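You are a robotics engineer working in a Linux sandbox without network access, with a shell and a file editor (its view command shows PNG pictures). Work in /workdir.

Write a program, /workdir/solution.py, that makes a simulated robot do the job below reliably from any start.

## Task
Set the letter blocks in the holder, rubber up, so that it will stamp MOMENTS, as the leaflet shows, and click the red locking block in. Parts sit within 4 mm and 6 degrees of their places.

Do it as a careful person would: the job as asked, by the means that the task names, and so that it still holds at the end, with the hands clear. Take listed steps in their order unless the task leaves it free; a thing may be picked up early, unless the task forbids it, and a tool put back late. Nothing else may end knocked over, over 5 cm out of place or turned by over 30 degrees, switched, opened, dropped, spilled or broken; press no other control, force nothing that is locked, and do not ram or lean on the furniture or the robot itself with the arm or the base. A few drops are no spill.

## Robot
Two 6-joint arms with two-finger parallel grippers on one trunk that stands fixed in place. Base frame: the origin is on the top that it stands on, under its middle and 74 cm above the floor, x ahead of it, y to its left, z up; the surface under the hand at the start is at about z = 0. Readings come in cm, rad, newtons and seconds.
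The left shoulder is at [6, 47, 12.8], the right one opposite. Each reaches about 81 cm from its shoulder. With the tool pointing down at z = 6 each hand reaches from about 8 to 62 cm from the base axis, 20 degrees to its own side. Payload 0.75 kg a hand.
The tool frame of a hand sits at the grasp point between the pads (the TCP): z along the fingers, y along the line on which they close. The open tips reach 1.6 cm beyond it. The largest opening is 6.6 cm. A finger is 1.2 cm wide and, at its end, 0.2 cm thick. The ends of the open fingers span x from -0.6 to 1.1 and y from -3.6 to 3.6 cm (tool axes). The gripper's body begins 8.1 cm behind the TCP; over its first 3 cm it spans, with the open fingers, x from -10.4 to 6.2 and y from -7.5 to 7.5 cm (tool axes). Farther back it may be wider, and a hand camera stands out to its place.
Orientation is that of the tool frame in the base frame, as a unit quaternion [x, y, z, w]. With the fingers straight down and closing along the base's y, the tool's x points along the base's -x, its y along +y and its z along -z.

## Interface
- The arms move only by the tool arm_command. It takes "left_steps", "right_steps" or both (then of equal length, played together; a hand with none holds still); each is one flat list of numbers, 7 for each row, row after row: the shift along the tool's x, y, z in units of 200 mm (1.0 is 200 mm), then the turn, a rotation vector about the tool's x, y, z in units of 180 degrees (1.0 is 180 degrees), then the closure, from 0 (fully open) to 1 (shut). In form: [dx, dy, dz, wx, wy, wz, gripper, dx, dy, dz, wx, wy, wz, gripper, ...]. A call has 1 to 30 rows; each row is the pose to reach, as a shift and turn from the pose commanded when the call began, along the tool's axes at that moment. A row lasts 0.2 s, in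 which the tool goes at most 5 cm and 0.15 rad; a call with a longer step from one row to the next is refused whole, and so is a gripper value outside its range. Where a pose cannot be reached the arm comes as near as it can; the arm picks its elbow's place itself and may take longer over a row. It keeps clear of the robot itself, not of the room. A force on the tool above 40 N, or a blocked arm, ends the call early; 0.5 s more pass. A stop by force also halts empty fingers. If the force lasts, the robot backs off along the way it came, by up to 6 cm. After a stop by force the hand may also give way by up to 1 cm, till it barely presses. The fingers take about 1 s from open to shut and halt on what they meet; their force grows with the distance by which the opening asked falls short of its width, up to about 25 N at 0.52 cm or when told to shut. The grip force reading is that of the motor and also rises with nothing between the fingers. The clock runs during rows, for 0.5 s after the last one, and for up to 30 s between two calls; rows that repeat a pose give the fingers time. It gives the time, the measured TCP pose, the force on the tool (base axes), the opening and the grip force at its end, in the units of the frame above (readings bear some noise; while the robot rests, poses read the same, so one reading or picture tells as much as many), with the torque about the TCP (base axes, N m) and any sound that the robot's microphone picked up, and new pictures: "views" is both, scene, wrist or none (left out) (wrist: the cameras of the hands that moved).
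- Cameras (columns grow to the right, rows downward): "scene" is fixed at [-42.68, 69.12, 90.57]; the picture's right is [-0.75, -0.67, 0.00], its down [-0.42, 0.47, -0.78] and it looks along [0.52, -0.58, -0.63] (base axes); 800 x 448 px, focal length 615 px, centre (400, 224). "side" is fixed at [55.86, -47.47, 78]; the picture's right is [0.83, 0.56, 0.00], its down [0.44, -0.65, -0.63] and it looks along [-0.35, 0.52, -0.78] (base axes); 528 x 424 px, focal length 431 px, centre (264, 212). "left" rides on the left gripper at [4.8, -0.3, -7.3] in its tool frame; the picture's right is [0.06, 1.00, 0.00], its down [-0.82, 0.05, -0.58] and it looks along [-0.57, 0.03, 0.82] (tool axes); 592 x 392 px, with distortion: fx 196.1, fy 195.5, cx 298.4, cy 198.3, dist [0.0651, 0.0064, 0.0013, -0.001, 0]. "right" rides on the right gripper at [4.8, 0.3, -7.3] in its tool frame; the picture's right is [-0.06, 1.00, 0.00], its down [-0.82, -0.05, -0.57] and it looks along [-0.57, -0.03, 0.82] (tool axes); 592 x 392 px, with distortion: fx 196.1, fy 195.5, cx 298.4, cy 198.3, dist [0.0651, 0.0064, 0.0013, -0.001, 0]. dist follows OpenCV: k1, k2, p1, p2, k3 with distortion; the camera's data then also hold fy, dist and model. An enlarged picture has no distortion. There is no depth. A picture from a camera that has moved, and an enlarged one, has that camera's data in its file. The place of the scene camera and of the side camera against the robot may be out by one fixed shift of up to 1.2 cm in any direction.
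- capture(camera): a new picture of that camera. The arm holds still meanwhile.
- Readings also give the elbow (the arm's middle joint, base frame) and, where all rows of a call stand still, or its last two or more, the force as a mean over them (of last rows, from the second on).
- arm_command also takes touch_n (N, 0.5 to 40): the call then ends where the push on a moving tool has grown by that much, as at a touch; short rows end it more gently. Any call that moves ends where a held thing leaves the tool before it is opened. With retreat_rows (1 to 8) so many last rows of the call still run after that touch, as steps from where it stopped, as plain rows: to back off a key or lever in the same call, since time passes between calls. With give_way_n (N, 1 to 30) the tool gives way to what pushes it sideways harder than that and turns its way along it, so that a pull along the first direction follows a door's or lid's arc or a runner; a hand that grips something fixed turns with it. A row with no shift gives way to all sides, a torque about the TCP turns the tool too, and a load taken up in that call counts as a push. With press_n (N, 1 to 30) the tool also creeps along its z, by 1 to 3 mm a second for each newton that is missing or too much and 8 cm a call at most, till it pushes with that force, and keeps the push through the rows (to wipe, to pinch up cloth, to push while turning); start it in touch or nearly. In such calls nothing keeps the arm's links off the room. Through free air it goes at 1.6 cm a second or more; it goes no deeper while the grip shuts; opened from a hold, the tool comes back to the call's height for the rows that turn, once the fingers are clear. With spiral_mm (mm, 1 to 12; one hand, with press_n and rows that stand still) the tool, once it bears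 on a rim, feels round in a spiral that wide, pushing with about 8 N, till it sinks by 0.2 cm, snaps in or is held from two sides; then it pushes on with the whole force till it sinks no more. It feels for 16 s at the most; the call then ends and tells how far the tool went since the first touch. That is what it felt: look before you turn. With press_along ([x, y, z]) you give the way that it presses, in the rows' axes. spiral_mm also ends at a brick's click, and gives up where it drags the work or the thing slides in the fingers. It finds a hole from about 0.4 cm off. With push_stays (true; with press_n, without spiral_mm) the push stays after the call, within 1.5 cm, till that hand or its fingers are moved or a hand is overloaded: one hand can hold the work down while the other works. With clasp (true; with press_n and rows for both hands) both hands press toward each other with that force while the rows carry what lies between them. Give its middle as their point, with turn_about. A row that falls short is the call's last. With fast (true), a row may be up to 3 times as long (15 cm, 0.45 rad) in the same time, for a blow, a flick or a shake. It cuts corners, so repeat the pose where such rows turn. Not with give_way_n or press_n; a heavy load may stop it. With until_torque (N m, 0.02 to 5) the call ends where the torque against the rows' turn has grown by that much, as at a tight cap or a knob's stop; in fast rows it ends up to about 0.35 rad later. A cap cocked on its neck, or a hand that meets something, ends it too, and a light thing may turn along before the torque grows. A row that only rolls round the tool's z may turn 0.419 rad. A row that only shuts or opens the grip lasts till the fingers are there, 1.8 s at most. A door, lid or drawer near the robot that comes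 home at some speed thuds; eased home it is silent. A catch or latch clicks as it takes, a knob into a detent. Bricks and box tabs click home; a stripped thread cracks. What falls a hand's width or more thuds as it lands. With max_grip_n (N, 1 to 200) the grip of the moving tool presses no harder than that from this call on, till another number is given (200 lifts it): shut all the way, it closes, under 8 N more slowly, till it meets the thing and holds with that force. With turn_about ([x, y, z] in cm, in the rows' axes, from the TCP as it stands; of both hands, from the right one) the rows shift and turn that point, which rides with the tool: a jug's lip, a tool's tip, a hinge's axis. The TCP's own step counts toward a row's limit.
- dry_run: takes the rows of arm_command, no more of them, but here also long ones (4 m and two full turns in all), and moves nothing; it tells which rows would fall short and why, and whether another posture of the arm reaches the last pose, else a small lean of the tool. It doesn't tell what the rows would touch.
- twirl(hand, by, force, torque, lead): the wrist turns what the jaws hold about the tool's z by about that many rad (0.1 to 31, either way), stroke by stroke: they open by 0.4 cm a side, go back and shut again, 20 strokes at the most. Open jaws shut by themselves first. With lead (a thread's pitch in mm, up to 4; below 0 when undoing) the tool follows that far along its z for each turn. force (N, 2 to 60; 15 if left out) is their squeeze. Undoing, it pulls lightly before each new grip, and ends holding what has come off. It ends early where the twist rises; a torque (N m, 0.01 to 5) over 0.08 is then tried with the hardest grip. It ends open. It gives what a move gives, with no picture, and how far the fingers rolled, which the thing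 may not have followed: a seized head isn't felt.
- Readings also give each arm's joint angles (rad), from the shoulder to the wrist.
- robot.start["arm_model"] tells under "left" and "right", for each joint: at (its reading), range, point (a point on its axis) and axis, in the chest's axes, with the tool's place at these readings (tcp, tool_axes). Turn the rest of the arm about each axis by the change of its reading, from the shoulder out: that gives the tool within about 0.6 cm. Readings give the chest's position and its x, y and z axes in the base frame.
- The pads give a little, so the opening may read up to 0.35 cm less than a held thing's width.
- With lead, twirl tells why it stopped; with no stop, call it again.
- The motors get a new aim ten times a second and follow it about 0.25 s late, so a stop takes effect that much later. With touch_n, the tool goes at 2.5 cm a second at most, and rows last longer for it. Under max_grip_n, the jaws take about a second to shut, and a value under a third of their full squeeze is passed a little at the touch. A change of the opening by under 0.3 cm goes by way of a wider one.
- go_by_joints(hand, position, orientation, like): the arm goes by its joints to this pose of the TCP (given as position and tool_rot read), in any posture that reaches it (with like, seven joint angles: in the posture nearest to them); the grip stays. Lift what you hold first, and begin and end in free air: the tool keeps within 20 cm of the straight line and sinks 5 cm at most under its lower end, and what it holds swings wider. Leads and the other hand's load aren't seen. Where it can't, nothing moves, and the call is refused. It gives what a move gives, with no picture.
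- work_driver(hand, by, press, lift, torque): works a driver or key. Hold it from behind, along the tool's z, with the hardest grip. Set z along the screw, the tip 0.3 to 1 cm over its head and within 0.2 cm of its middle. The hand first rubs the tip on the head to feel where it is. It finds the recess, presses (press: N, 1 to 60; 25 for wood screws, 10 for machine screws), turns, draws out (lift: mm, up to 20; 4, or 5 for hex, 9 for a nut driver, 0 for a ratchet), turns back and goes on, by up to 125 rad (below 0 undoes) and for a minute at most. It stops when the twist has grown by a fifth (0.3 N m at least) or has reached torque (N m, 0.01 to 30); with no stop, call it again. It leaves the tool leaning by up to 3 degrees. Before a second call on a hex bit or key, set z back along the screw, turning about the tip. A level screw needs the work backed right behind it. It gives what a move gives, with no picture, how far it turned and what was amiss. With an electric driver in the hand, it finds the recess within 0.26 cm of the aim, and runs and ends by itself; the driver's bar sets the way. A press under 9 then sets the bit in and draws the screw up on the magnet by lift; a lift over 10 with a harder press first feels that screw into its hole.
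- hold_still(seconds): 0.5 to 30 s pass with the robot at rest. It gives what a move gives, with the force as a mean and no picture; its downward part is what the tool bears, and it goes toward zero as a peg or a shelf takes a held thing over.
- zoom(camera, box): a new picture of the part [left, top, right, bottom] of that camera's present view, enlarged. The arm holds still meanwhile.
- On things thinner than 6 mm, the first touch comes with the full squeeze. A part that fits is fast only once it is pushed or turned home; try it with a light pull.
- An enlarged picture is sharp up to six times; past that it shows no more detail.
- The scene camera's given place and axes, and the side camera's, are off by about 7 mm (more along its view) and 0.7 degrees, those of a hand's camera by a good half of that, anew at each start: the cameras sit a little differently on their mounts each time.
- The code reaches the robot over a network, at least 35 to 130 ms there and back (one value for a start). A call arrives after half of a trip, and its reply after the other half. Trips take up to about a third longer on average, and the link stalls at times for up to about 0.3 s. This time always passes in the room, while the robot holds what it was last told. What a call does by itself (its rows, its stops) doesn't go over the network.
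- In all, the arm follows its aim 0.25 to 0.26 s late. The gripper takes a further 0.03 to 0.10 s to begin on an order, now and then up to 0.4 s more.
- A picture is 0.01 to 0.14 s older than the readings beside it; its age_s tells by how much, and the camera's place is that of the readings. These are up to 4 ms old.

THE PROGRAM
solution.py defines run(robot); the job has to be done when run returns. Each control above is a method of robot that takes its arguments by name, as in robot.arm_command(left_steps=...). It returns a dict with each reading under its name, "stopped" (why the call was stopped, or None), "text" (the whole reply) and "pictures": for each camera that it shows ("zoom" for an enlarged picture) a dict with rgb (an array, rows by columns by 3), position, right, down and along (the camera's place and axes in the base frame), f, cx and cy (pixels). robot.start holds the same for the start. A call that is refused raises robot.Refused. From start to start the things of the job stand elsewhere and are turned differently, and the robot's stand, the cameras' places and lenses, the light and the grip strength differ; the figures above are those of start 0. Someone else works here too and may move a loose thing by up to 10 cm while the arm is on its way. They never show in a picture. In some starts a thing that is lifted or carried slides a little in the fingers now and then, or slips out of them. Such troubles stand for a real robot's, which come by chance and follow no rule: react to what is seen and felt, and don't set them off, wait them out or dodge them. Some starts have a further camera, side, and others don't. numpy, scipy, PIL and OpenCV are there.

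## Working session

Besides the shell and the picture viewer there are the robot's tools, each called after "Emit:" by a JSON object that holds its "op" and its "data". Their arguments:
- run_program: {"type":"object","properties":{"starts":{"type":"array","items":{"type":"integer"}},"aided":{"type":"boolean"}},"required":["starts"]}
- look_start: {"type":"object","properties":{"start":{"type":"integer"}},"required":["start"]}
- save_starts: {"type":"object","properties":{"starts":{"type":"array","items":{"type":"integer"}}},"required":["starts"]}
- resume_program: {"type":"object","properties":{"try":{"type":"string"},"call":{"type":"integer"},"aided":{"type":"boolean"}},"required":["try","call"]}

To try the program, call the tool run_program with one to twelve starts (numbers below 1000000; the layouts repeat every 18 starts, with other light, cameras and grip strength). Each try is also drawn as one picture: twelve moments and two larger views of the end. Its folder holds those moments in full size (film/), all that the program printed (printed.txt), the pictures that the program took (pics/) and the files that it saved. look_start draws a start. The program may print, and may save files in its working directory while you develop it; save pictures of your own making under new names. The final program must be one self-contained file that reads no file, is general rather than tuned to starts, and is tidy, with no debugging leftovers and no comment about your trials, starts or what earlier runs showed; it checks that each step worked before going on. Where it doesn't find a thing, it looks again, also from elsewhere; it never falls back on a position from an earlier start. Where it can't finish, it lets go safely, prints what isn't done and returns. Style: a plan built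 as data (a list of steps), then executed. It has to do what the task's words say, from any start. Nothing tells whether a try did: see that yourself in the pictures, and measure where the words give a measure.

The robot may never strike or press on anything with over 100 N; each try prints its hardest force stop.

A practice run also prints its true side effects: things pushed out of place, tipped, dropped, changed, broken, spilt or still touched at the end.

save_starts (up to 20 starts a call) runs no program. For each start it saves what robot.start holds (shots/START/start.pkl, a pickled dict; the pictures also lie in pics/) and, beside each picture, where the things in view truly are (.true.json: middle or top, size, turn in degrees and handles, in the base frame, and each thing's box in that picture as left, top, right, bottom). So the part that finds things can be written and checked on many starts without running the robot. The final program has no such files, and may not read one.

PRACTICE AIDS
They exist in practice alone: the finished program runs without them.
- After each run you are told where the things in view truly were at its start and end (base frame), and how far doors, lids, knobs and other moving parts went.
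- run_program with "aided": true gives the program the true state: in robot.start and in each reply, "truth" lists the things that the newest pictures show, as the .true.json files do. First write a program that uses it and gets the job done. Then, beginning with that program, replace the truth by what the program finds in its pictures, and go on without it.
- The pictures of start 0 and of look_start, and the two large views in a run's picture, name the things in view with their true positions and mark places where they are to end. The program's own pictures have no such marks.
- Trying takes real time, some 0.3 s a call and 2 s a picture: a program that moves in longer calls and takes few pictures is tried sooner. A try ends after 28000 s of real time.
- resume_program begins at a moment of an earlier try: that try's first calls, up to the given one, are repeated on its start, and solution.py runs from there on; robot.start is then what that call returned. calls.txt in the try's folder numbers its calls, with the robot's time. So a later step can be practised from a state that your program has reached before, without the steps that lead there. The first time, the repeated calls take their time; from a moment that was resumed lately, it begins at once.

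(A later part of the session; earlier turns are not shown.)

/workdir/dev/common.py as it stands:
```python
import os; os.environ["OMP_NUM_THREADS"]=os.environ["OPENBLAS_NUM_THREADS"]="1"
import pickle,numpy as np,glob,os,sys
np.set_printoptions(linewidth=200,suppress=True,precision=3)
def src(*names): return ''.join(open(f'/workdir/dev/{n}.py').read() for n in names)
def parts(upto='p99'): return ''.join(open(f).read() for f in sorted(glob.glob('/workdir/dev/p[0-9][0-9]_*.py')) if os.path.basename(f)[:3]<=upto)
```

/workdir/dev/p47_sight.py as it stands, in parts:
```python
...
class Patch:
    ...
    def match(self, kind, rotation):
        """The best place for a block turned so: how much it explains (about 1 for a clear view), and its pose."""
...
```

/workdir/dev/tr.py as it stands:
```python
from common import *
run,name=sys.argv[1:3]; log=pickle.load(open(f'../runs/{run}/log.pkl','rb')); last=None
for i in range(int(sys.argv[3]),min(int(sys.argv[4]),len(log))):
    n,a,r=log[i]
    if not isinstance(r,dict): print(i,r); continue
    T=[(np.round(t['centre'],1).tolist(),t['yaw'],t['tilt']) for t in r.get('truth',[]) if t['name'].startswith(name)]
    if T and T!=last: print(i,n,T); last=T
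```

View /workdir/v/a.png

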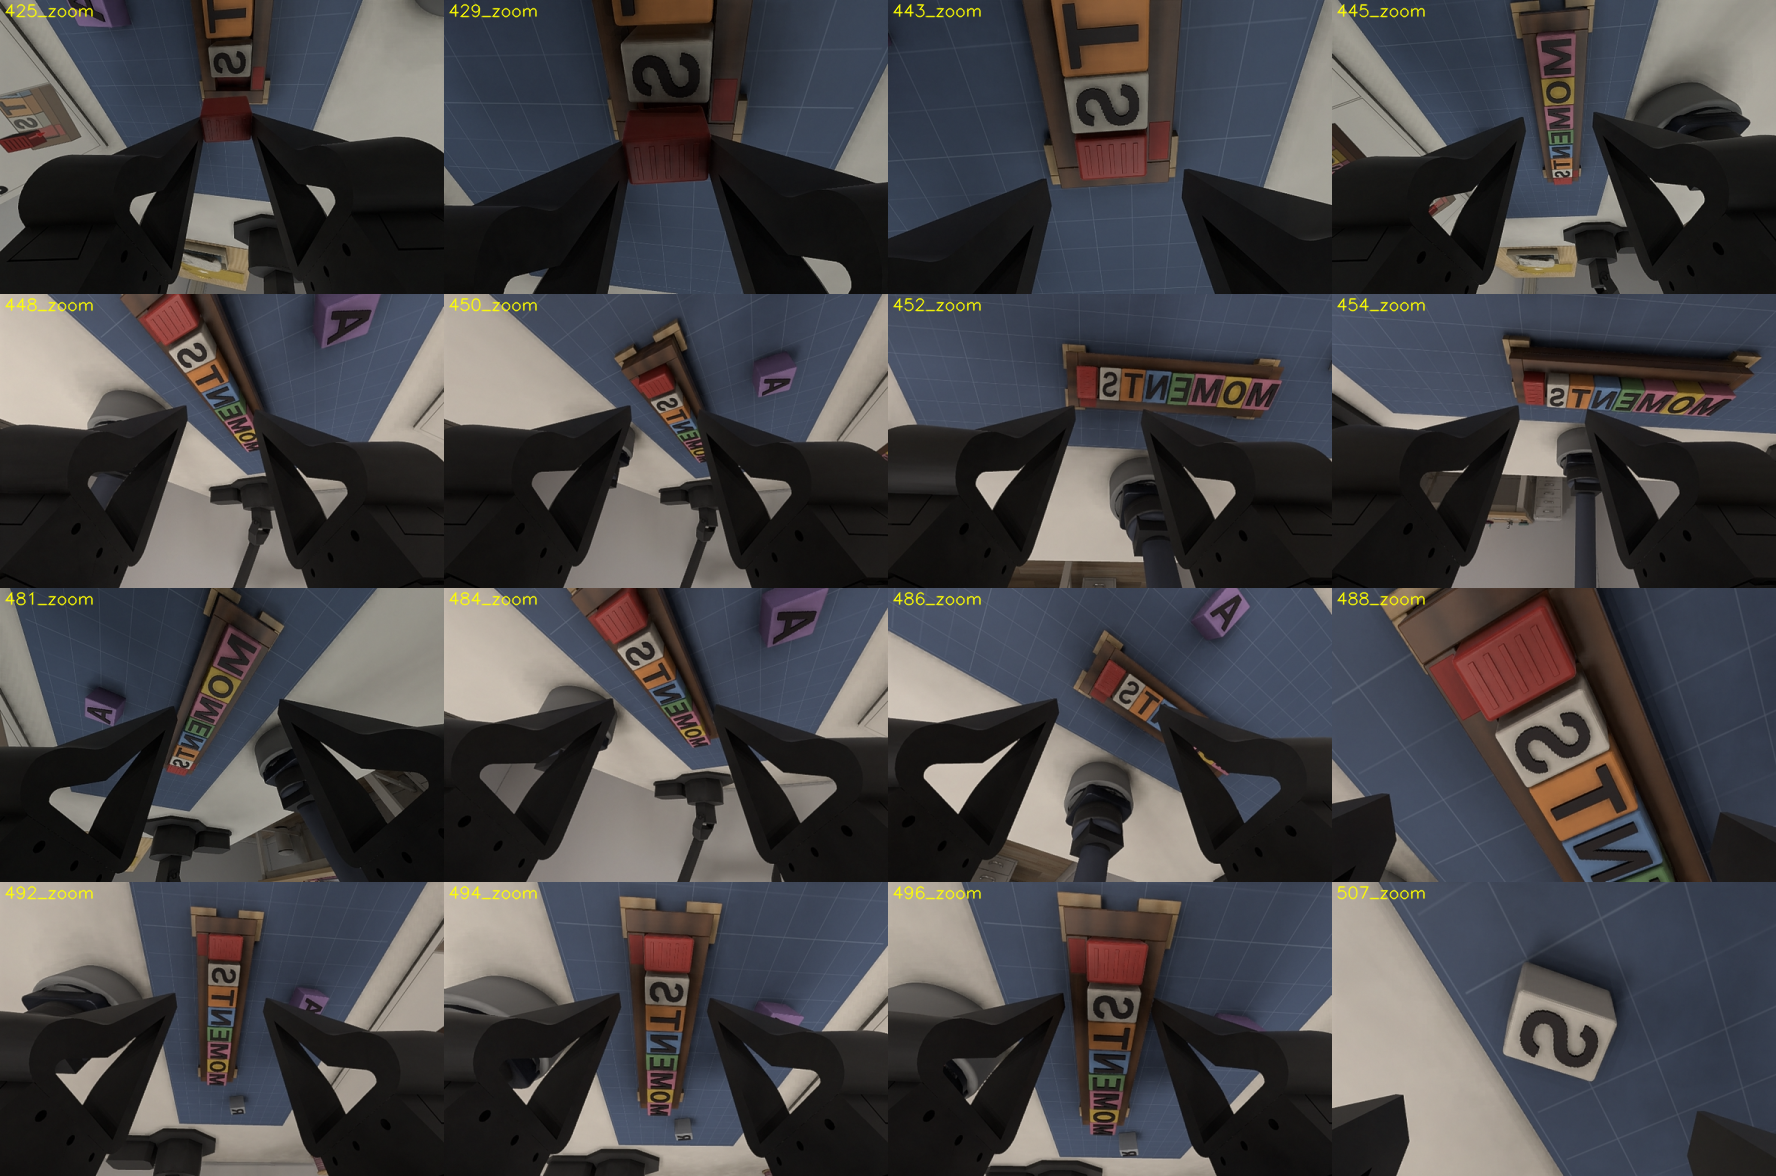

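```bash
cd /workdir/dev; grep -n "seated S" ../runs/038_start1031/notes.txt; cat > t_seated.py <<'E'
from common import *
import re
D={}
for f in sorted(glob.glob('../runs/0[23][0-9]*/notes.txt')):
    if int(f.split('/')[2][:3])<22: continue
    for l in open(f):
        m=re.match(r'\[(\d+)\] seated (\w+) (\S+) (\S+) \[(.*?)\] \[(.*?)\]',l)
        if m: D.setdefault(m[2],[]).append((f.split('/')[2],int(m[1]),float(m[3]),float(m[4]),np.array(m[5].split(),float),np.array(m[6].split(),float)))
for k,v in D.items():
    me=np.array([x[2] for x in v]); su=np.array([x[3] for x in v])
    bad=[x for x in v if not(x[2]>0.25 and x[3]>0.35 and np.abs(x[4][1:]).max()<0.4 and np.linalg.norm(x[5])<6)]
    print(k,len(v),np.percentile(me,[0,5,50]),np.percentile(su,[0,5,50]),len(bad))
    if k!='red':
        for x in bad[:12]: print('    ',*x)
E
python t_seated.py; cat p47_sight.py | head -90
```

```text
188:[232] seated S 0.87 0.84 [-0.46 -0.02  0.19] [0.  2.1 0.2]
198:[239] seated S 0.93 0.88 [-0.48 -0.02  0.11] [-0.8 -1.5 -0.1]
220:[282] seated S 0.91 0.87 [-0.48 -0.03  0.1 ] [-0.9 -1.3  0. ]
239:[302] seated S 0.59 0.69 [-0.45 -0.04  0.23] [0.5 1.6 0.9]
262:[322] seated S -0.32 0.37 [-0.35 -0.43 -0.01] [1.  0.1 0.3]
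264:[324] seated S -0.28 0.34 [-0.47 -0.22 -0.06] [1.  0.1 0.4]
266:[326] seated S 0.73 0.88 [ 0.16 -0.09  0.21] [-0.   0.2  0.2]
M 295 [-1.39  -0.419  1.29 ] [0.06 0.37 0.76] 21
     024_start14 131 -0.33 0.96 [ 0.02 -0.02 -0.01] [-0.5 -0.  -0. ]
     033_start1014 89 -1.39 0.06 [ 0.17 -0.07 -0.03] [ 0.1  0.3 -0. ]
     033_start1014 124 -1.01 0.18 [-0.06 -0.06  0.  ] [ 0.3  0.2 -0.2]
     033_start1014 126 -0.93 0.1 [-0.37  0.09  0.22] [-1.2 -0.6 -0.2]
     033_start1014 128 -0.6 0.19 [ 0.67 -0.01 -0.02] [-0.2  1.4  0. ]
     033_start1014 316 -0.07 0.37 [0.13 0.08 0.12] [ 0.   2.1 -0. ]
     033_start1014 318 -0.44 0.38 [ 0.08  0.   -0.11] [1.5 1.6 1.2]
     033_start1014 320 -0.5 0.38 [ 0.09  0.05 -0.09] [ 0.5  0.7 -1.2]
     033_start2 89 -0.93 0.09 [-0.42 -0.15  0.26] [ 1.8 -0.4  0.5]
     033_start2 91 -1.08 0.18 [-0.06 -0.05 -0.01] [ 0.1  0.1 -0.1]
     033_start2 93 -1.33 0.18 [ 0.02 -0.53  0.2 ] [ 1.9 -0.4  0. ]
     033_start2 480 -0.14 0.37 [-0.05  0.01  0.17] [-0.5  4.7  1. ]
O 144 [-0.25   0.632  1.3  ] [0.    0.733 0.85 ] 4
     022_start6 127 -0.14 0.66 [-0.08 -0.11  0.03] [-3.3  1.   0.3]
     024_start9 98 0.19 0.77 [-0.01  0.06  0.05] [-0.1 -2.7 -0. ]
     030_start1014 119 -0.25 0.0 [ 0.12  0.   -0.  ] [0. 0. 0.]
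     033_start1014 255 -0.21 0.63 [ 0.01 -0.03  0.01] [-1.6 -2.5 -0.1]
E 133 [0.03  0.568 0.96 ] [0.62 0.84 0.9 ] 1
     022_start12 158 0.03 0.62 [-0.3   0.05  0.03] [-0.1 -1.3  0.4]
N 134 [0.65  0.73  0.945] [0.69 0.74 0.84] 0
T 132 [-1.03  -0.473  1.095] [0.17 0.37 0.83] 9
     033_start1014 530 -0.62 0.39 [0.17 0.45 0.37] [-2.   4.1 -0.5]
     033_start1014 533 -0.85 0.2 [ 0.14  0.59 -0.06] [ 1.  -1.6  0.1]
     033_start1014 535 -0.51 0.37 [ 0.67  0.07 -0.03] [ 1.1  0.9 -0.2]
     033_start2 739 -1.03 0.37 [0.63 0.57 0.15] [-1.2  1.4 -0.2]
     033_start2 741 -0.49 0.35 [ 0.74 -0.01  0.03] [ 0.6  2.6 -0.3]
     033_start2 744 0.24 0.35 [-0.09  0.09  0.18] [-0.1  1.6  0.2]
     033_start9 543 -0.63 0.27 [ 0.25  0.59 -0.14] [ 1.  -1.3 -0.1]
     033_start9 545 -0.59 0.17 [ 0.06  0.15 -0.  ] [ 0.4 -0.  -0.3]
     033_start9 548 -0.46 0.32 [0.42 0.69 0.02] [-5.2  1.3  0.1]
S 121 [-0.71 -0.32  0.8 ] [0.17 0.34 0.85] 12
     033_start1014 666 -0.38 0.37 [ 0.04 -0.05 -0.02] [-0.4  0.5 -0.5]
     033_start1014 668 -0.66 0.17 [0.04 0.04 0.02] [0.2 0.8 0.1]
     033_start1014 671 -0.71 0.24 [ 0.08  0.19 -0.01] [-1.3 -1.3  0.5]
     033_start2 879 -0.36 0.31 [ 0.1  -0.04  0.13] [ 0.5 -1.4  0.2]
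     033_start2 881 -0.36 0.22 [-0.38  0.04  0.05] [ 0.4 -0.1  0.4]
     033_start2 883 -0.56 0.29 [0.12 0.02 0.17] [ 1.4 -1.1 -0.5]
     033_start9 676 -0.32 0.36 [0.22 0.09 0.15] [ 1.  -0.2 -1.1]
     033_start9 678 -0.3 0.28 [0.05 0.1  0.08] [0.8 0.3 0.5]
     033_start9 680 -0.32 0.4 [0.27 0.07 0.19] [-2.3 -0.7  1.4]
     038_start1029 305 0.24 0.76 [0.09 0.01 0.15] [-1.4 -1.9 -0.1]
     038_start1031 322 -0.32 0.37 [-0.35 -0.43 -0.01] [1.  0.1 0.3]
     038_start1031 324 -0.28 0.34 [-0.47 -0.22 -0.06] [1.  0.1 0.4]
red 52 [0.4  0.43 0.65] [0.63 0.7  0.8 ] 0


# ---------------------------------------------------------------- finding blocks in a picture

# The ways a block can lie: marked face up, on one of four sides, or marked face down.
LIES = [np.eye(3), *(turn(sign * axis * 90 * DEG) for axis in (X, Y) for sign in (1, -1)), turn(math.pi * X)]
PLAINNESS = 0.3  # how much less a match counts without a letter
LOOKALIKE = 0.45  # how much of a match the holder's own wood and red mark can account for


class Patch:
    """The part of a picture round a place, as seen straight on, for trying out poses of a block."""

    def __init__(self, picture, place, slack, fineness=6):
        self.eye, self.place, self.fineness = picture.eye, place, fineness
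        self.middle, self.slack, rim = round(2.8 * fineness), round(slack * fineness), round(1.5 * fineness)
        ahead = unit(place - self.eye)
        right = unit(np.cross(picture.pose[:3, 1], ahead))
        self.axes = np.column_stack([right, np.cross(ahead, right), ahead])
        steps = np.arange(-self.middle - self.slack - rim, self.middle + self.slack + rim + 1) / self.fineness
        points = place + steps[None, :, None] * self.axes[:, 0] + steps[:, None, None] * self.axes[:, 1]
        blurred = cv2.GaussianBlur(picture.rgb, (0, 0), max(0.3 * picture.scale(place) / self.fineness, 0.1))
        rgb, seen = picture.sample(picture.project(points), blurred), picture.sees(points)
        ground = ground_likeness(rgb, seen, 8 * self.fineness)
        self.rgb, self.seen, self.ground = (image[rim:-rim, rim:-rim] for image in (rgb, seen, ground))
        self.darkness, self.bodies = np.float32(4 - np.log(self.rgb.max(axis=2) + 20)), {}

    def body(self, kind):
        """For each pixel, from -1 to 1, whether it shows the body of such a block."""
        if kind not in self.bodies:
            self.bodies[kind] = np.float32(np.where(self.seen, likeness(kind.name, self.rgb) * (2 - self.ground) - 1, -0.1))
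        return self.bodies[kind]

    def suggests(self, kind):
        return (self.body(kind)[self.slack + 6:-self.slack - 6, self.slack + 6:-self.slack - 6] > -0.05).mean() > 0.1

    def stencil(self, shapes, hull):
        image, outlines = np.zeros((3 * (2 * self.middle + 1),) * 2, np.uint8), []
        for shape in shapes:
            local = (shape - self.eye) @ self.axes
            pixels = local[:, :2] / local[:, 2:] * length(self.place - self.eye) * self.fineness
            outlines.append(np.int32(np.round((3 * (pixels + self.middle) + 1) * 8)))
        cv2.fillPoly(image, [cv2.convexHull(outlines[0])] if hull else outlines, 255, cv2.LINE_8, 3)
        return cv2.resize(image, None, fx=1 / 3, fy=1 / 3, interpolation=cv2.INTER_AREA).astype(np.float32) / 255

    def match(self, kind, rotation):
        """The best place for a block turned so: how much it explains (about 1 for a clear view), and its pose."""
        def total(image, stencil):
            return cv2.matchTemplate(image, stencil, cv2.TM_CCORR)

        pose = make_pose(rotation, self.place)
        corners = apply(pose, CORNERS * (kind.half - 0.06))
        body = self.stencil([corners], True)
        if kind.outlines and unit(self.eye - self.place) @ rotation[:, 2] > 0.25:
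            face = self.stencil([corners[1::2]], True)
            letter = self.stencil([apply(pose, outline + 0.6 * RUBBER * Z) for outline in kind.outlines], False)
            pattern = face * (letter - np.sum(face * letter) / face.sum())
            spread = total(self.darkness ** 2 + 0.01, face) - total(self.darkness, face) ** 2 / face.sum()
            alike = total(self.darkness, pattern) / np.sqrt(np.maximum(spread, 1e-3) * np.sum(pattern * letter) + 1e-6)
            merit = total(self.body(kind), body * (1 - letter)) + 2 * face.sum() * (alike - 0.4)
        else:
            merit = total(self.body(kind), body)
        _, best, _, corner = cv2.minMaxLoc(merit)
        ray = self.place - self.eye + self.axes[:, :2] @ (np.array(corner) - self.slack) / self.fineness
        return best / (3 * self.fineness) ** 2, make_pose(rotation, self.eye + ray * (self.place - self.eye)[2] / ray[2])

    def best(self, kind, lie, step):
        return max((self.match(kind, turn(yaw * DEG * Z) @ lie) for yaw in range(0, 360, step)), key=lambda one: one[0])

    def glance(self, kind):
        """The best match for a block that shows its letter or, counting for less, no letter."""
        merit, pose = self.best(kind, LIES[-1], 30)
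        return max(self.best(kind, LIES[0], 18), (merit - PLAINNESS, pose), key=lambda one: one[0])

    def improve(self, kind, match):
        """Tip and turn a match while that makes it better."""
        for angle in (12, 12, 6, 4):
            for axis in (X, -X, Y, -Y, Z, -Z):
                match = max(match, self.match(kind, turn(angle * DEG * axis) @ match[1][:3, :3]), key=lambda one: one[0])
        return match


class Spot:
    """A place with a loose thing: for each kind of block that it may be, how well that matches, and its pose."""

    def __init__(self, guesses):
        self.guesses = guesses

    @property
    def best(self):
```

```bash
cd /workdir/dev; cat p30_picture.py p45_block.py p25_colour.py
```

```text
# ---------------------------------------------------------------- pictures and edge fitting

class Picture:
    """A picture with its lens and the pose of its camera."""

    def __init__(self, data, balance=(1, 1, 1)):
        self.rgb = data["rgb"].astype(np.float32) * np.float32(balance)
        self.height, self.width = self.rgb.shape[:2]
        axes = np.column_stack([data["right"], data["down"], data["along"]])
        self.pose = self.given = make_pose(Rotation.from_matrix(axes).as_matrix(), data["position"])
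        self.focal = np.array([data["f"], data.get("fy", data["f"])])
        self.centre = np.array([data["cx"], data["cy"]]) - 0.5
        self.lens = np.array(data["dist"], float) if data.get("dist") is not None else np.zeros(5)
        self.fingers, self.boxes = None, []

    @property
    def eye(self):
        return self.pose[:3, 3]

    def project(self, points):
        local = (points - self.eye) @ self.pose[:3, :3]
        plane = np.clip(local[..., :2] / np.maximum(local[..., 2:], 1e-3), -4, 4)
        if self.lens.any():
            k1, k2, p1, p2, _ = self.lens
            x, y = plane[..., 0], plane[..., 1]
            r2 = x * x + y * y
            gain = 1 + k1 * r2 + k2 * r2 * r2
            plane = np.stack([x * gain + 2 * p1 * x * y + p2 * (r2 + 2 * x * x),
                              y * gain + p1 * (r2 + 2 * y * y) + 2 * p2 * x * y], axis=-1)
        return plane * self.focal + self.centre

    def sees(self, points, border=3):
        """Which points lie in the frame and behind neither the fingers nor one of the boxes."""
        pixels = self.project(points)
        seen = ((points - self.eye) @ self.pose[:3, 2] > 1) & (pixels > border).all(axis=-1)
        seen &= (pixels[..., 0] < self.width - 1 - border) & (pixels[..., 1] < self.height - 1 - border)
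        for box in self.boxes:
            seen &= ~box_hides(self.eye, points, *box)
        return seen & ~self.fingers(points) if self.fingers else seen

    def sample(self, pixels, image=None):
        flat = np.float32(pixels).reshape(-1, 2)
        padded = np.resize(flat, (-(-max(len(flat), 1) // 512), 512, 2))
        values = cv2.remap(self.rgb if image is None else image, padded, None, cv2.INTER_LINEAR,
                           borderMode=cv2.BORDER_REPLICATE)
        return values.reshape(-1, 3)[:len(flat)].reshape(pixels.shape[:-1] + (3,))

    def scale(self, point):
        """Pixels to the cm at a point."""
        return self.focal[0] / max((point - self.eye) @ self.pose[:3, 2], 1.0)


@dataclass
class Edges:
    """Points on the edges of a model, with each edge's direction, its outer side and what lies on its inner side."""
    points: np.ndarray
    along: np.ndarray
    outward: np.ndarray
    inside: np.ndarray

    @staticmethod
    def line(start, end, outward, inside, spacing):
        start, end = np.asarray(start, float), np.asarray(end, float)
        count = max(2, round(length(end - start) / spacing))
        points = start + np.outer((np.arange(count) + 0.5) / count, end - start)
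        return Edges(points, np.tile(unit(end - start), (count, 1)), np.tile(np.asarray(outward, float), (count, 1)),
                     np.full(count, inside, dtype=object))

    @staticmethod
    def join(parts):
        return Edges(*(np.concatenate([getattr(part, name) for part in parts])
                       for name in ("points", "along", "outward", "inside")))

    def where(self, keep):
        return Edges(self.points[keep], self.along[keep], self.outward[keep], self.inside[keep])


@dataclass
class Fit:
    pose: np.ndarray
    support: float = 0.0
    count: int = 0
    information: np.ndarray = field(default_factory=lambda: np.zeros((6, 6)))
    merit: float = 0.0
    kind: object = None

    @property
    def score(self):
        return self.merit + self.support


def edge_candidates(picture, pixels, normals, inside, reach):
    """The best few edges across each point: their offsets in pixels, and how well each suits the model."""
    step = max(0.7, reach / 28)
    offsets = np.arange(-math.ceil(reach / step) - 4, math.ceil(reach / step) + 5) * step
    line = pixels[:, None] + offsets[:, None] * normals[:, None]
    beside = normals[:, None, ::-1] * (-1.3, 1.3)
    colours = (picture.sample(line - beside) + picture.sample(line) + picture.sample(line + beside)) / 3
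    smooth = (colours[:, :-2] + 2 * colours[:, 1:-1] + colours[:, 2:]) / 4
    change = (smooth[:, 2:] - smooth[:, :-2]) / (smooth.mean(axis=(1, 2))[:, None, None] + 30)
    strength = np.linalg.norm(change, axis=2) + np.linalg.norm(change - change.mean(axis=2, keepdims=True), axis=2)
    left, middle, right = strength[:, :-2], strength[:, 1:-1], strength[:, 2:]
    weight = np.where((middle >= left) & (middle > right), middle ** 2 / (middle ** 2 + 0.09 ** 2), 0)
    for name in set(inside):
        rows = inside == name
        weight[rows] *= edge_likeness(name, smooth[rows, :-4], smooth[rows, 4:])
    place = offsets[3:-3] + step * 0.5 * (left - right) / np.minimum(left - 2 * middle + right, -1e-6)
    best = np.argsort(-weight, axis=1)[:, :4]
    return np.take_along_axis(place, best, 1), np.take_along_axis(weight, best, 1)


def edge_slopes(picture, model, pose):
    """A model's visible edge points: pixels, outward normals, what is inside, and how the pose moves them."""
    edges = model(apply(invert(pose), picture.eye), picture.scale(pose[:3, 3]))
    edges = edges.where(picture.sees(apply(pose, edges.points)))
    hops = np.linalg.norm(np.diff(picture.project(apply(pose, edges.points)), axis=0), axis=1)
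    edges = edges.where(np.flatnonzero(np.diff(np.r_[-3, 0, np.cumsum(hops)] // 2.5)[:len(edges.points)]))
    points = apply(pose, edges.points)
    pixels = picture.project(points)
    lens = np.stack([picture.project(points + 0.01 * axis) - pixels for axis in np.eye(3)], axis=2) / 0.01
    normals = unit(np.einsum("nij,nj->ni", lens, edges.along @ pose[:3, :3].T))[:, ::-1] * (-1, 1)
    slope = np.einsum("ni,nij->nj", normals, lens)
    facing = np.where(np.sum(slope * (edges.outward @ pose[:3, :3].T), axis=1) < 0, -1, 1)[:, None]
    slope = slope * facing
    return pixels, normals * facing, edges.inside, np.hstack([slope, np.cross(points - pose[:3, 3], slope)])


def fit_edges(picture, model, pose, spread):
    """Fit a model's pose to a picture. spread is the first guess's standard deviation (6 values) or covariance."""
    covariance = np.diag(np.square(spread)) if np.ndim(spread) == 1 else spread
    root, prior = np.linalg.cholesky(covariance), np.linalg.inv(covariance)
    guess, information = pose, None
    for stage in ("search", "scan", "polish"):
        pixels, normals, inside, jacobian = edge_slopes(picture, model, pose)
        if len(pixels) < 12:
            return Fit(guess)
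        doubt = math.sqrt(np.mean(np.sum((jacobian @ root) ** 2, axis=1)))
        offsets, weights = edge_candidates(picture, pixels, normals, inside, 5 if stage == "polish" else min(2.5 * doubt + 4, 90))
        drawn, share = difference(pose, guess), min(1.0, 30 / len(pixels))
        if stage == "search":
            width = max(0.3 * doubt, 1.5)
            trials = np.random.default_rng(0).normal(size=(1500 if doubt > 3 else 50, 6)) @ root.T
        else:
            width = 1.5
            weakest = root @ np.linalg.eigh(root.T @ information @ root)[1]
            ways = np.vstack([weakest[:, :2].T, pose[:3, :3].T @ np.eye(3, 6) * np.sqrt(np.diag(covariance)[:3].max())])
            trials = np.linspace(-3, 3, 121 if stage == "scan" else 0)[:, None, None] * ways
        trials = np.vstack([np.zeros(6), trials.reshape(-1, 6)])
        some = slice(None, None, len(pixels) // 150 + 1 if stage == "search" else 1)
        gaps = (np.float32(offsets[some]) - np.float32(trials @ jacobian[some].T)[:, :, None]) / np.float32(width)
        merit = (np.float32(weights[some]) / (1 + gaps ** 2)).max(axis=2).mean(axis=1)
        step = trials[np.argmax(merit - 0.002 * np.einsum("ni,ij,nj->n", trials + drawn, prior, trials + drawn))]
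        for width in np.geomspace(width, 0.7, 14):
            gaps = offsets - (jacobian @ step)[:, None]
            pull = weights * np.exp(-0.5 * (gaps / (1.5 * width)) ** 2)
            pull *= share / width ** 2 / (pull.sum(axis=1, keepdims=True) + 0.15)
            information = (jacobian.T * pull.sum(axis=1)) @ jacobian
            step = step + np.linalg.solve(information + prior, jacobian.T @ (pull * gaps).sum(axis=1) - prior @ (drawn + step))
        pose = nudged(pose, step)
    gaps = offsets - (jacobian @ step)[:, None]
    return Fit(pose, float((weights * np.exp(-0.5 * (gaps / 1.2) ** 2)).max(axis=1).mean()), len(pixels), information)


# ---------------------------------------------------------------- the blocks

# A block's frame lies in the middle of its body: x along the row, y to the letter's head, z to the marked face.
WIDTHS = {"M": 3.1, "O": 2.7, "E": 2.2, "N": 2.5, "T": 2.4, "S": 2.0, "A": 2.8, "R": 2.4, "red": 2.0}
RUBBER, ROUNDING = 0.25, 0.1

# Outlines of the rubber letters as x, y, x, y, ... in 0.1 mm, with the rubber on their left.
OUTLINES = {
    "M": [[-125, -115, -80, -115, -78, 45, -19, -115, 19, -115, 78, 45, 80, -115, 125, -115, 125, 115, 52, 115, 0, -42,
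           -52, 115, -125, 115]],
    "O": [[-25, 114, -62, 98, -88, 67, -104, 22, -104, -22, -88, -67, -62, -98, -25, -114, 25, -114, 62, -98, 88, -67,
           104, -22, 104, 22, 88, 67, 62, 98, 25, 114],
          [-14, 76, 14, 76, 40, 61, 55, 35, 60, 0, 55, -35, 40, -61, 14, -76, -14, -76, -40, -61, -55, -35, -60, 0,
           -55, 35, -40, 61]],
    "E": [[-74, 115, -74, 78, 38, 78, 38, 20, -66, 20, -66, -16, 38, -16, 38, -78, -80, -78, -80, -115, 80, -115, 80, 115]],
    "N": [[-95, 115, -95, -115, -41, -115, 54, 52, 54, -115, 95, -115, 95, 115, 41, 115, -54, -52, -54, 115]],
    "T": [[-88, 115, -88, 78, -22, 78, -22, -115, 22, -115, 22, 78, 88, 78, 88, 115]],
    "S": [[-18, 115, -42, 105, -59, 82, -64, 57, -34, 54, -25, 71, -10, 79, 12, 79, 28, 68, 31, 45, 14, 30, -46, 8,
           -62, -8, -70, -34, -68, -69, -50, -98, -20, -114, 23, -114, 56, -92, 69, -52, 38, -48, 26, -71, 12, -78,
           -18, -78, -32, -66, -36, -48, -28, -33, 48, 3, 62, 28, 65, 60, 55, 89, 38, 107, 17, 115]],
    "A": [[-28, 115, -109, -115, -62, -115, -43, -59, 43, -59, 62, -115, 109, -115, 28, 115], [0, 68, 31, -21, -31, -21]],
    "R": [[-18, 115, -52, 106, -75, 80, -83, 46, -75, 14, -60, -6, -41, -19, -91, -115, -46, -115, -2, -28, 47, -28,
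           47, -115, 91, -115, 91, 115], [-15, 78, 47, 78, 47, 10, 0, 10, -30, 26, -39, 50, -32, 68]],
    "red": [],
}
CORNERS = np.array(list(itertools.product((-1, 1), repeat=3)), float)
FACES = np.vstack([np.eye(3), -np.eye(3)])
HALF_TURN, OVERTURN = make_pose(turn(math.pi * Z)), make_pose(turn(math.pi * X))
NEAR_TWINS = {"S": [HALF_TURN], "O": [make_pose(turn(90 * DEG * Z))]}  # turns after which a letter looks almost the same


class Kind:
    """The shape of one sort of block."""

    def __init__(self, name):
        self.name = name
        self.half = np.array([WIDTHS[name] / 2, 1.5, 1.25 if name == "red" else 1.3])
        self.twins = [np.eye(4), HALF_TURN] if name in ("O", "N", "red") else [np.eye(4)]
        self.outlines = [np.c_[np.reshape(outline, (-1, 2)) / 100, np.full(len(outline) // 2, self.half[2])]
                         for outline in OUTLINES[name]]
        strokes = [Edges.line(start, end, np.cross(unit(end - start), Z), "dark", 0.09)
                   for outline in self.outlines for start, end in zip(outline, np.roll(outline, -1, axis=0))]
        self.letter = Edges.join(strokes) if strokes else None

    def box(self, pose):
        return pose @ make_pose(position=RUBBER / 2 * Z), self.half + RUBBER / 2 * Z

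    def lowest(self, pose):
        return pose[2, 3] - np.abs(pose[2, :3]) @ self.half

    def edges(self, eye, scale):
        lines, core = [], self.half - ROUNDING
        for axis, first, second in itertools.product(range(3), (-1, 1), (-1, 1)):
            along, one, other = np.eye(3)[axis], first * np.eye(3)[axis - 1], second * np.eye(3)[axis - 2]
            middle = (one + other) * core
            facing = sorted((unit(eye - middle) @ one, unit(eye - middle) @ other))
            if facing[0] > 0.2:
                normal, inside = unit(one + other), "any"
            elif facing[0] < 0 < facing[1]:
                normal, inside = unit(np.cross(along, eye - middle)), self.name
                normal = normal * np.sign(normal @ (one + other))
            else:
                continue
            middle, reach = middle + ROUNDING * normal, along * (core[axis] - 0.1)
            lines.append(Edges.line(middle - reach, middle + reach, normal, inside, 0.09))
        if self.letter and unit(eye - self.half * Z)[2] > 0.25:
            rise = RUBBER * (np.sum((eye - self.letter.points) * self.letter.outward, axis=1) < 0)
            lines.append(replace(self.letter, points=self.letter.points + np.outer(rise, Z)))
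        return Edges.join(lines)


KINDS = {name: Kind(name) for name in WIDTHS}


# ---------------------------------------------------------------- colours

# Tint of each lit surface under white light: log(red / green), log(blue / green). S and R are neutral.
TINTS = {"M": (0.39, 0.18), "O": (0.13, -0.61), "E": (-0.32, -0.31), "N": (-0.27, 0.29), "T": (0.36, -0.43),
         "A": (0.17, 0.36), "red": (0.85, -0.03), "holder": (0.32, -0.20), "board": (-0.18, 0.27)}


def tint(rgb):
    logs = np.log(rgb + 8)
    return logs[..., ::2] - logs[..., 1:2]


def likeness(name, rgb):
    """How much each colour looks like the named surface, from 0 to 1, whatever the shade."""
    shade = tint(rgb)
    if name not in TINTS:
        return np.exp(-np.sum(shade ** 2, axis=-1) / 0.16 ** 2) * np.clip((rgb.max(axis=-1) - 40) / 25, 0, 1)
    wanted = np.array(TINTS[name], np.float32)
    depth = shade @ wanted / (wanted @ wanted)
    aside = np.linalg.norm(shade - depth[..., None] * wanted, axis=-1)
    leeway = 0.05 + length(wanted) * np.clip(depth, 0, 2) * np.interp(rgb.max(axis=-1), (55, 95), (0.5, 0.2))
    return np.exp(-(aside / leeway) ** 2) * np.clip((depth - 0.25) / 0.25, 0, 1)


def ground_likeness(rgb, seen, window, names=("board", "table")):
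    """How much each pixel looks like the named grounds round it."""
    tones = np.dstack([tint(rgb), np.log(rgb.sum(axis=-1) + 24)])
    result = np.zeros(rgb.shape[:2], np.float32)
    for name in names:
        weight = np.float32(likeness(name, rgb) * seen) ** 2
        alike = weight
        for _ in range(3):
            share = cv2.blur(alike, (window, window))
            usual = cv2.blur(tones * alike[..., None], (window, window)) / (share[..., None] + 1e-6)
            apart = tones - usual
            light = apart[..., 2] / np.where(apart[..., 2] > 0, 0.2, 0.45)
            match = np.exp(-np.sum(apart[..., :2] ** 2, axis=-1) / 0.1 ** 2 - light ** 2)
            alike = weight * np.float32(match + 0.02)
        result = np.maximum(result, match * np.clip(share / (cv2.blur(np.float32(seen), (window, window)) + 1e-6) / 0.12 - 1, 0, 1))
    return result


def edge_likeness(name, inner, outer):
    """How well the colours on the two sides of an edge suit what the model has on its inner side."""
    if name == "any":
        return np.ones(inner.shape[:-1])
    if name == "dark":
        return np.clip((outer.max(axis=-1) - inner.max(axis=-1)) / 8, 0, 1)
    return 0.15 + 0.85 * likeness(name, inner) * (1 - 0.4 * likeness(name, outer))


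def white_balance(pictures):
    """Gains that turn the table, the commonest bright surface, into a neutral light grey."""
    colours = np.vstack([rgb[:rgb.shape[0] // 2:4, ::4].reshape(-1, 3) for rgb in pictures]).astype(np.float32)
    bright = colours[colours.min(axis=1) >= np.percentile(colours.min(axis=1), 80)]
    return 170 / np.median(bright, axis=0)
```

```bash
cd /workdir/dev; sed -n '168,190p;232,268p' ../runs/038_start1031/notes.txt | cut -c1-150; grep -n "CHANNEL\|^RIM\|FLOOR =" p40_holder.py; python tr.py 038_start1031 white 205 330; sed -n 1,40p p48_ident.py
```

```text
[212] follow 1.18 0.67 [ 0.04 -0.04  0.03] [ 0.7 -0.  -1. ]
[213] settle 0.85 0.15 0.1
[214] took 2.88 [0.04 0.08 0.11]
[217] holder 0.83 133 [ 0.01 -0.01  0.  ] [ 0. -0.  0.]
[217] grip 0.94 0.72 [ 0.18 -0.    0.04 -0.07  2.53  0.1 ]
[218] settle 0.85 0.58 2.4
[219] settle 0.7 0.1 0.6
[220] holder 0.74 61 [-0.   -0.01  0.01] [-0.  0. -0.]
[220] grip 0.8 0.58 [-0.01 -0.    0.01  0.19  0.17 -0.02]
[220] seated T 1.54 0.8 [0.02 0.01 0.11] [ 0.  -0.3  0.1]
[221] settle 0.85 0.52 0.8
[222] settle 0.7 0.31 0.5
[223] settle 0.6 0.31 0.3
[224] settle 0.6 0.32 0.3
[225] settle 0.6 0.2 0.3
[225] entry [-0.02 -0.11  0.17  0.08 -0.05 -0.15] [-0.1 -1.  -0.9]
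[226] in [-7.71 -0.13  3.67] [ 3.7  0.2 -0.3] [1.1 4.  1. ]
[227] down [-7.81 -0.04  3.45] [0.3 2.5 0.2]
[228] home [-0.21 -0.04  0.25] [ 0.2  0.4 -0.3] [1.1 2.3 0.5]
[232] holder 0.59 169 [-0.    0.01 -0.  ] [ 0. -0.  0.]
[232] seated S 0.87 0.84 [-0.46 -0.02  0.19] [0.  2.1 0.2]
[234] holder 0.63 333 [ 0.   -0.01 -0.  ] [ 0. -0. -0.]
[234] seated M 1.73 0.89 [ 0.   -0.04  0.05] [-0.   1.2 -0. ]
[297] grip 0.96 0.78 [-0.14  0.01 -0.08  0.85  2.26 -0.25]
[298] settle 0.85 0.49 3.7
[299] settle 0.7 0.42 0.5
[300] settle 0.6 0.32 0.4
[301] settle 0.6 0.12 0.3
[302] holder 0.78 72 [ 0.01  0.   -0.  ] [ 0. -0.  0.]
[302] grip 0.91 0.53 [ 0.01 -0.02 -0.08 -0.67 -4.49  0.13]
[302] seated S 0.59 0.69 [-0.45 -0.04  0.23] [0.5 1.6 0.9]
[303] settle 0.85 0.43 0.6
[304] settle 0.7 0.22 0.4
[305] settle 0.6 0.16 0.2
[306] settle 0.6 0.11 0.2
[307] settle 0.6 0.33 0.1
[307] entry [-0.05 -0.12 -0.3  -0.45 -0.06  0.09] [-0.1 -0.3 -2. ]
[308] in [-9.16 -0.08  3.47] [ 3.6 -0.  -0.1] [ 0.2  0.2 -1.2]
[309] down [-9.21 -0.01  3.28] [1.2 3.5 0.4]
[310] home [-0.21 -0.01  0.08] [ 0.  -0.3  0. ] [0.4 0.9 0.5]
[311] press 7 snap [-0.9 -3.4  2.2] [ 0.06 -0.1  -0.06]
[315] holder 0.59 116 [ 0.    0.03 -0.01] [ 0. -0.  0.]
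[315] seated red 0.4 0.85 [0.07 0.01 0.02] [-0.  -0.1  0.4]
[317] holder 0.66 333 [-0.   -0.01 -0.  ] [ 0. -0. -0.]
[317] seated M 1.73 0.89 [ 0.   -0.05  0.05] [-0.1  1.2 -0.1]
[317] seated O 1.36 0.93 [-0.02  0.03  0.07] [-0.2  0.8 -0. ]
[317] seated M 1.17 0.84 [-0.11  0.01 -0.01] [0.2 1.  0.2]
[320] holder 0.77 318 [ 0.    0.01 -0.  ] [-0. -0. -0.]
[320] seated E 0.69 0.92 [ 0.25 -0.07  0.01] [-1.1 -0.5  0.5]
[320] seated N 0.83 0.83 [ 0.26 -0.01  0.  ] [-0.9 -0.4  0.7]
[320] seated T 1.02 0.81 [ 0.27 -0.04  0.03] [-1.5  0.8  0.6]
[322] holder 0.79 335 [ 0.   -0.01 -0.  ] [-0. -0.  0.]
[322] seated red 0.4 0.77 [0.05 0.03 0.05] [ 0.2  0.1 -0.9]
[322] seated S -0.32 0.37 [-0.35 -0.43 -0.01] [1.  0.1 0.3]
[324] holder 0.71 299 [ 0.01  0.05 -0.04] [ 0. -0.  0.]
[324] seated S -0.28 0.34 [-0.47 -0.22 -0.06] [1.  0.1 0.4]
[326] holder 0.76 272 [ 0.06 -0.04 -0.01] [-0. -0.  0.]
[326] seated S 0.73 0.88 [ 0.16 -0.09  0.21] [-0.   0.2  0.2]
[328] PRINT Done: the row stamps MOMENTS and is locked.
6:CHANNEL = np.array([10.2, 1.55])
7:RIM, FLOOR, SOLE, BOARD_TOP = 2.9, 1.8, 1.2, 0.6
35:    for start, end, normal in rectangle_sides((0, 0), CHANNEL, (0.2, 0.2)):
205 arm_command [([23.4, -29.8, 2.0], -86.0, 0)]
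214 arm_command [([23.5, -29.8, 2.0], -86.0, 0)]
215 arm_command [([23.6, -30.7, 7.3], -86.0, 1)]
216 arm_command [([15.5, 7.5, 7.4], -90.0, 10)]
218 arm_command [([15.4, 7.1, 4.4], -90.0, 10)]
219 arm_command [([15.3, 7.4, 4.9], -90.0, 10)]
221 arm_command [([15.4, 6.7, 4.1], -90.0, 10)]
222 arm_command [([15.3, 6.4, 4.6], -90.0, 10)]
223 arm_command [([15.3, 6.6, 4.9], -90.0, 10)]
224 arm_command [([15.3, 6.7, 4.9], -90.0, 10)]
225 arm_command [([15.4, 6.6, 4.8], -90.0, 10)]
226 arm_command [([15.3, 6.7, 3.6], -90.0, 4)]
227 arm_command [([15.4, 6.8, 3.3], -90.0, 1)]
228 arm_command [([15.3, 6.4, 3.2], -90.0, 1)]
229 arm_command [([15.4, 6.5, 3.2], -90.0, 1)]
230 arm_command [([15.4, 6.6, 3.2], -90.0, 0)]
301 arm_command [([15.4, 6.5, 3.2], -89.0, 0)]
303 arm_command [([15.4, 6.1, 3.2], -90.0, 0)]
304 arm_command [([15.4, 6.0, 3.2], -90.0, 0)]
307 arm_command [([15.4, 5.8, 3.2], -90.0, 0)]
310 arm_command [([15.4, 5.9, 3.2], -90.0, 0)]
311 arm_command [([15.4, 6.0, 3.2], -90.0, 0)]


def top_face(pose):
    return FACES[np.argmax(FACES @ pose[2, :3])]


def tilt_of(pose):
    """The angle by which a block is off lying flat on a face."""
    return math.acos(min(np.abs(pose[2, :3]).max(), 1))


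def facing(picture, pose, normal):
    """How squarely a picture sees the face of a block that has this normal."""
    return unit(picture.eye - pose[:3, 3] - 1.3 * normal) @ normal


def rib_strength(picture, pose):
    """How strongly the face that the pose of a locking block turns to +z shows stripes half a cm apart."""
    ys = np.arange(-1.25, 1.25, 0.025)
    points = apply(pose, lattice(np.linspace(-0.55, 0.55, 23), ys, KINDS["red"].half[2])[:, :, 0])
    shade = np.log(picture.sample(picture.project(points))[..., 0] + 8).mean(axis=0)
    waves = np.abs(np.fft.rfft(shade - np.polyval(np.polyfit(ys, shade, 3), ys))) / len(ys)
    return float(np.mean(waves[[5, 10, 15]]) / (np.median(waves[2:20]) + 0.001))


def refit(picture, kind, pose, spread):
    """Fit a block closely, starting from a pose near its own."""
    fit = fit_edges(picture, kind.edges, pose, spread)
    fit = fit_edges(picture, kind.edges, fit.pose, np.array(spread) * 0.4 ** np.ndim(spread))
    fit.kind, fit.merit = kind, Patch(picture, fit.pose[:3, 3], 0.1, 16).match(kind, fit.pose[:3, :3])[0]
    return fit


def recognise(picture, wanted, place, slack):
    """Fits of the block that rests near a place in a close picture, of the wanted kind or another; the best first."""
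    patch = Patch(picture, place, slack)
    rough = [(kind, patch.best(kind, lie, 10)) for kind in KINDS.values() if kind is wanted or patch.suggests(kind)
             for lie in (LIES if kind is wanted else LIES[:2])]
    rough += [(kind, patch.improve(kind, match)) for kind, match in rough if kind is wanted or match[0] > 0.3]
    rough.sort(key=lambda one: -one[1][0])
```

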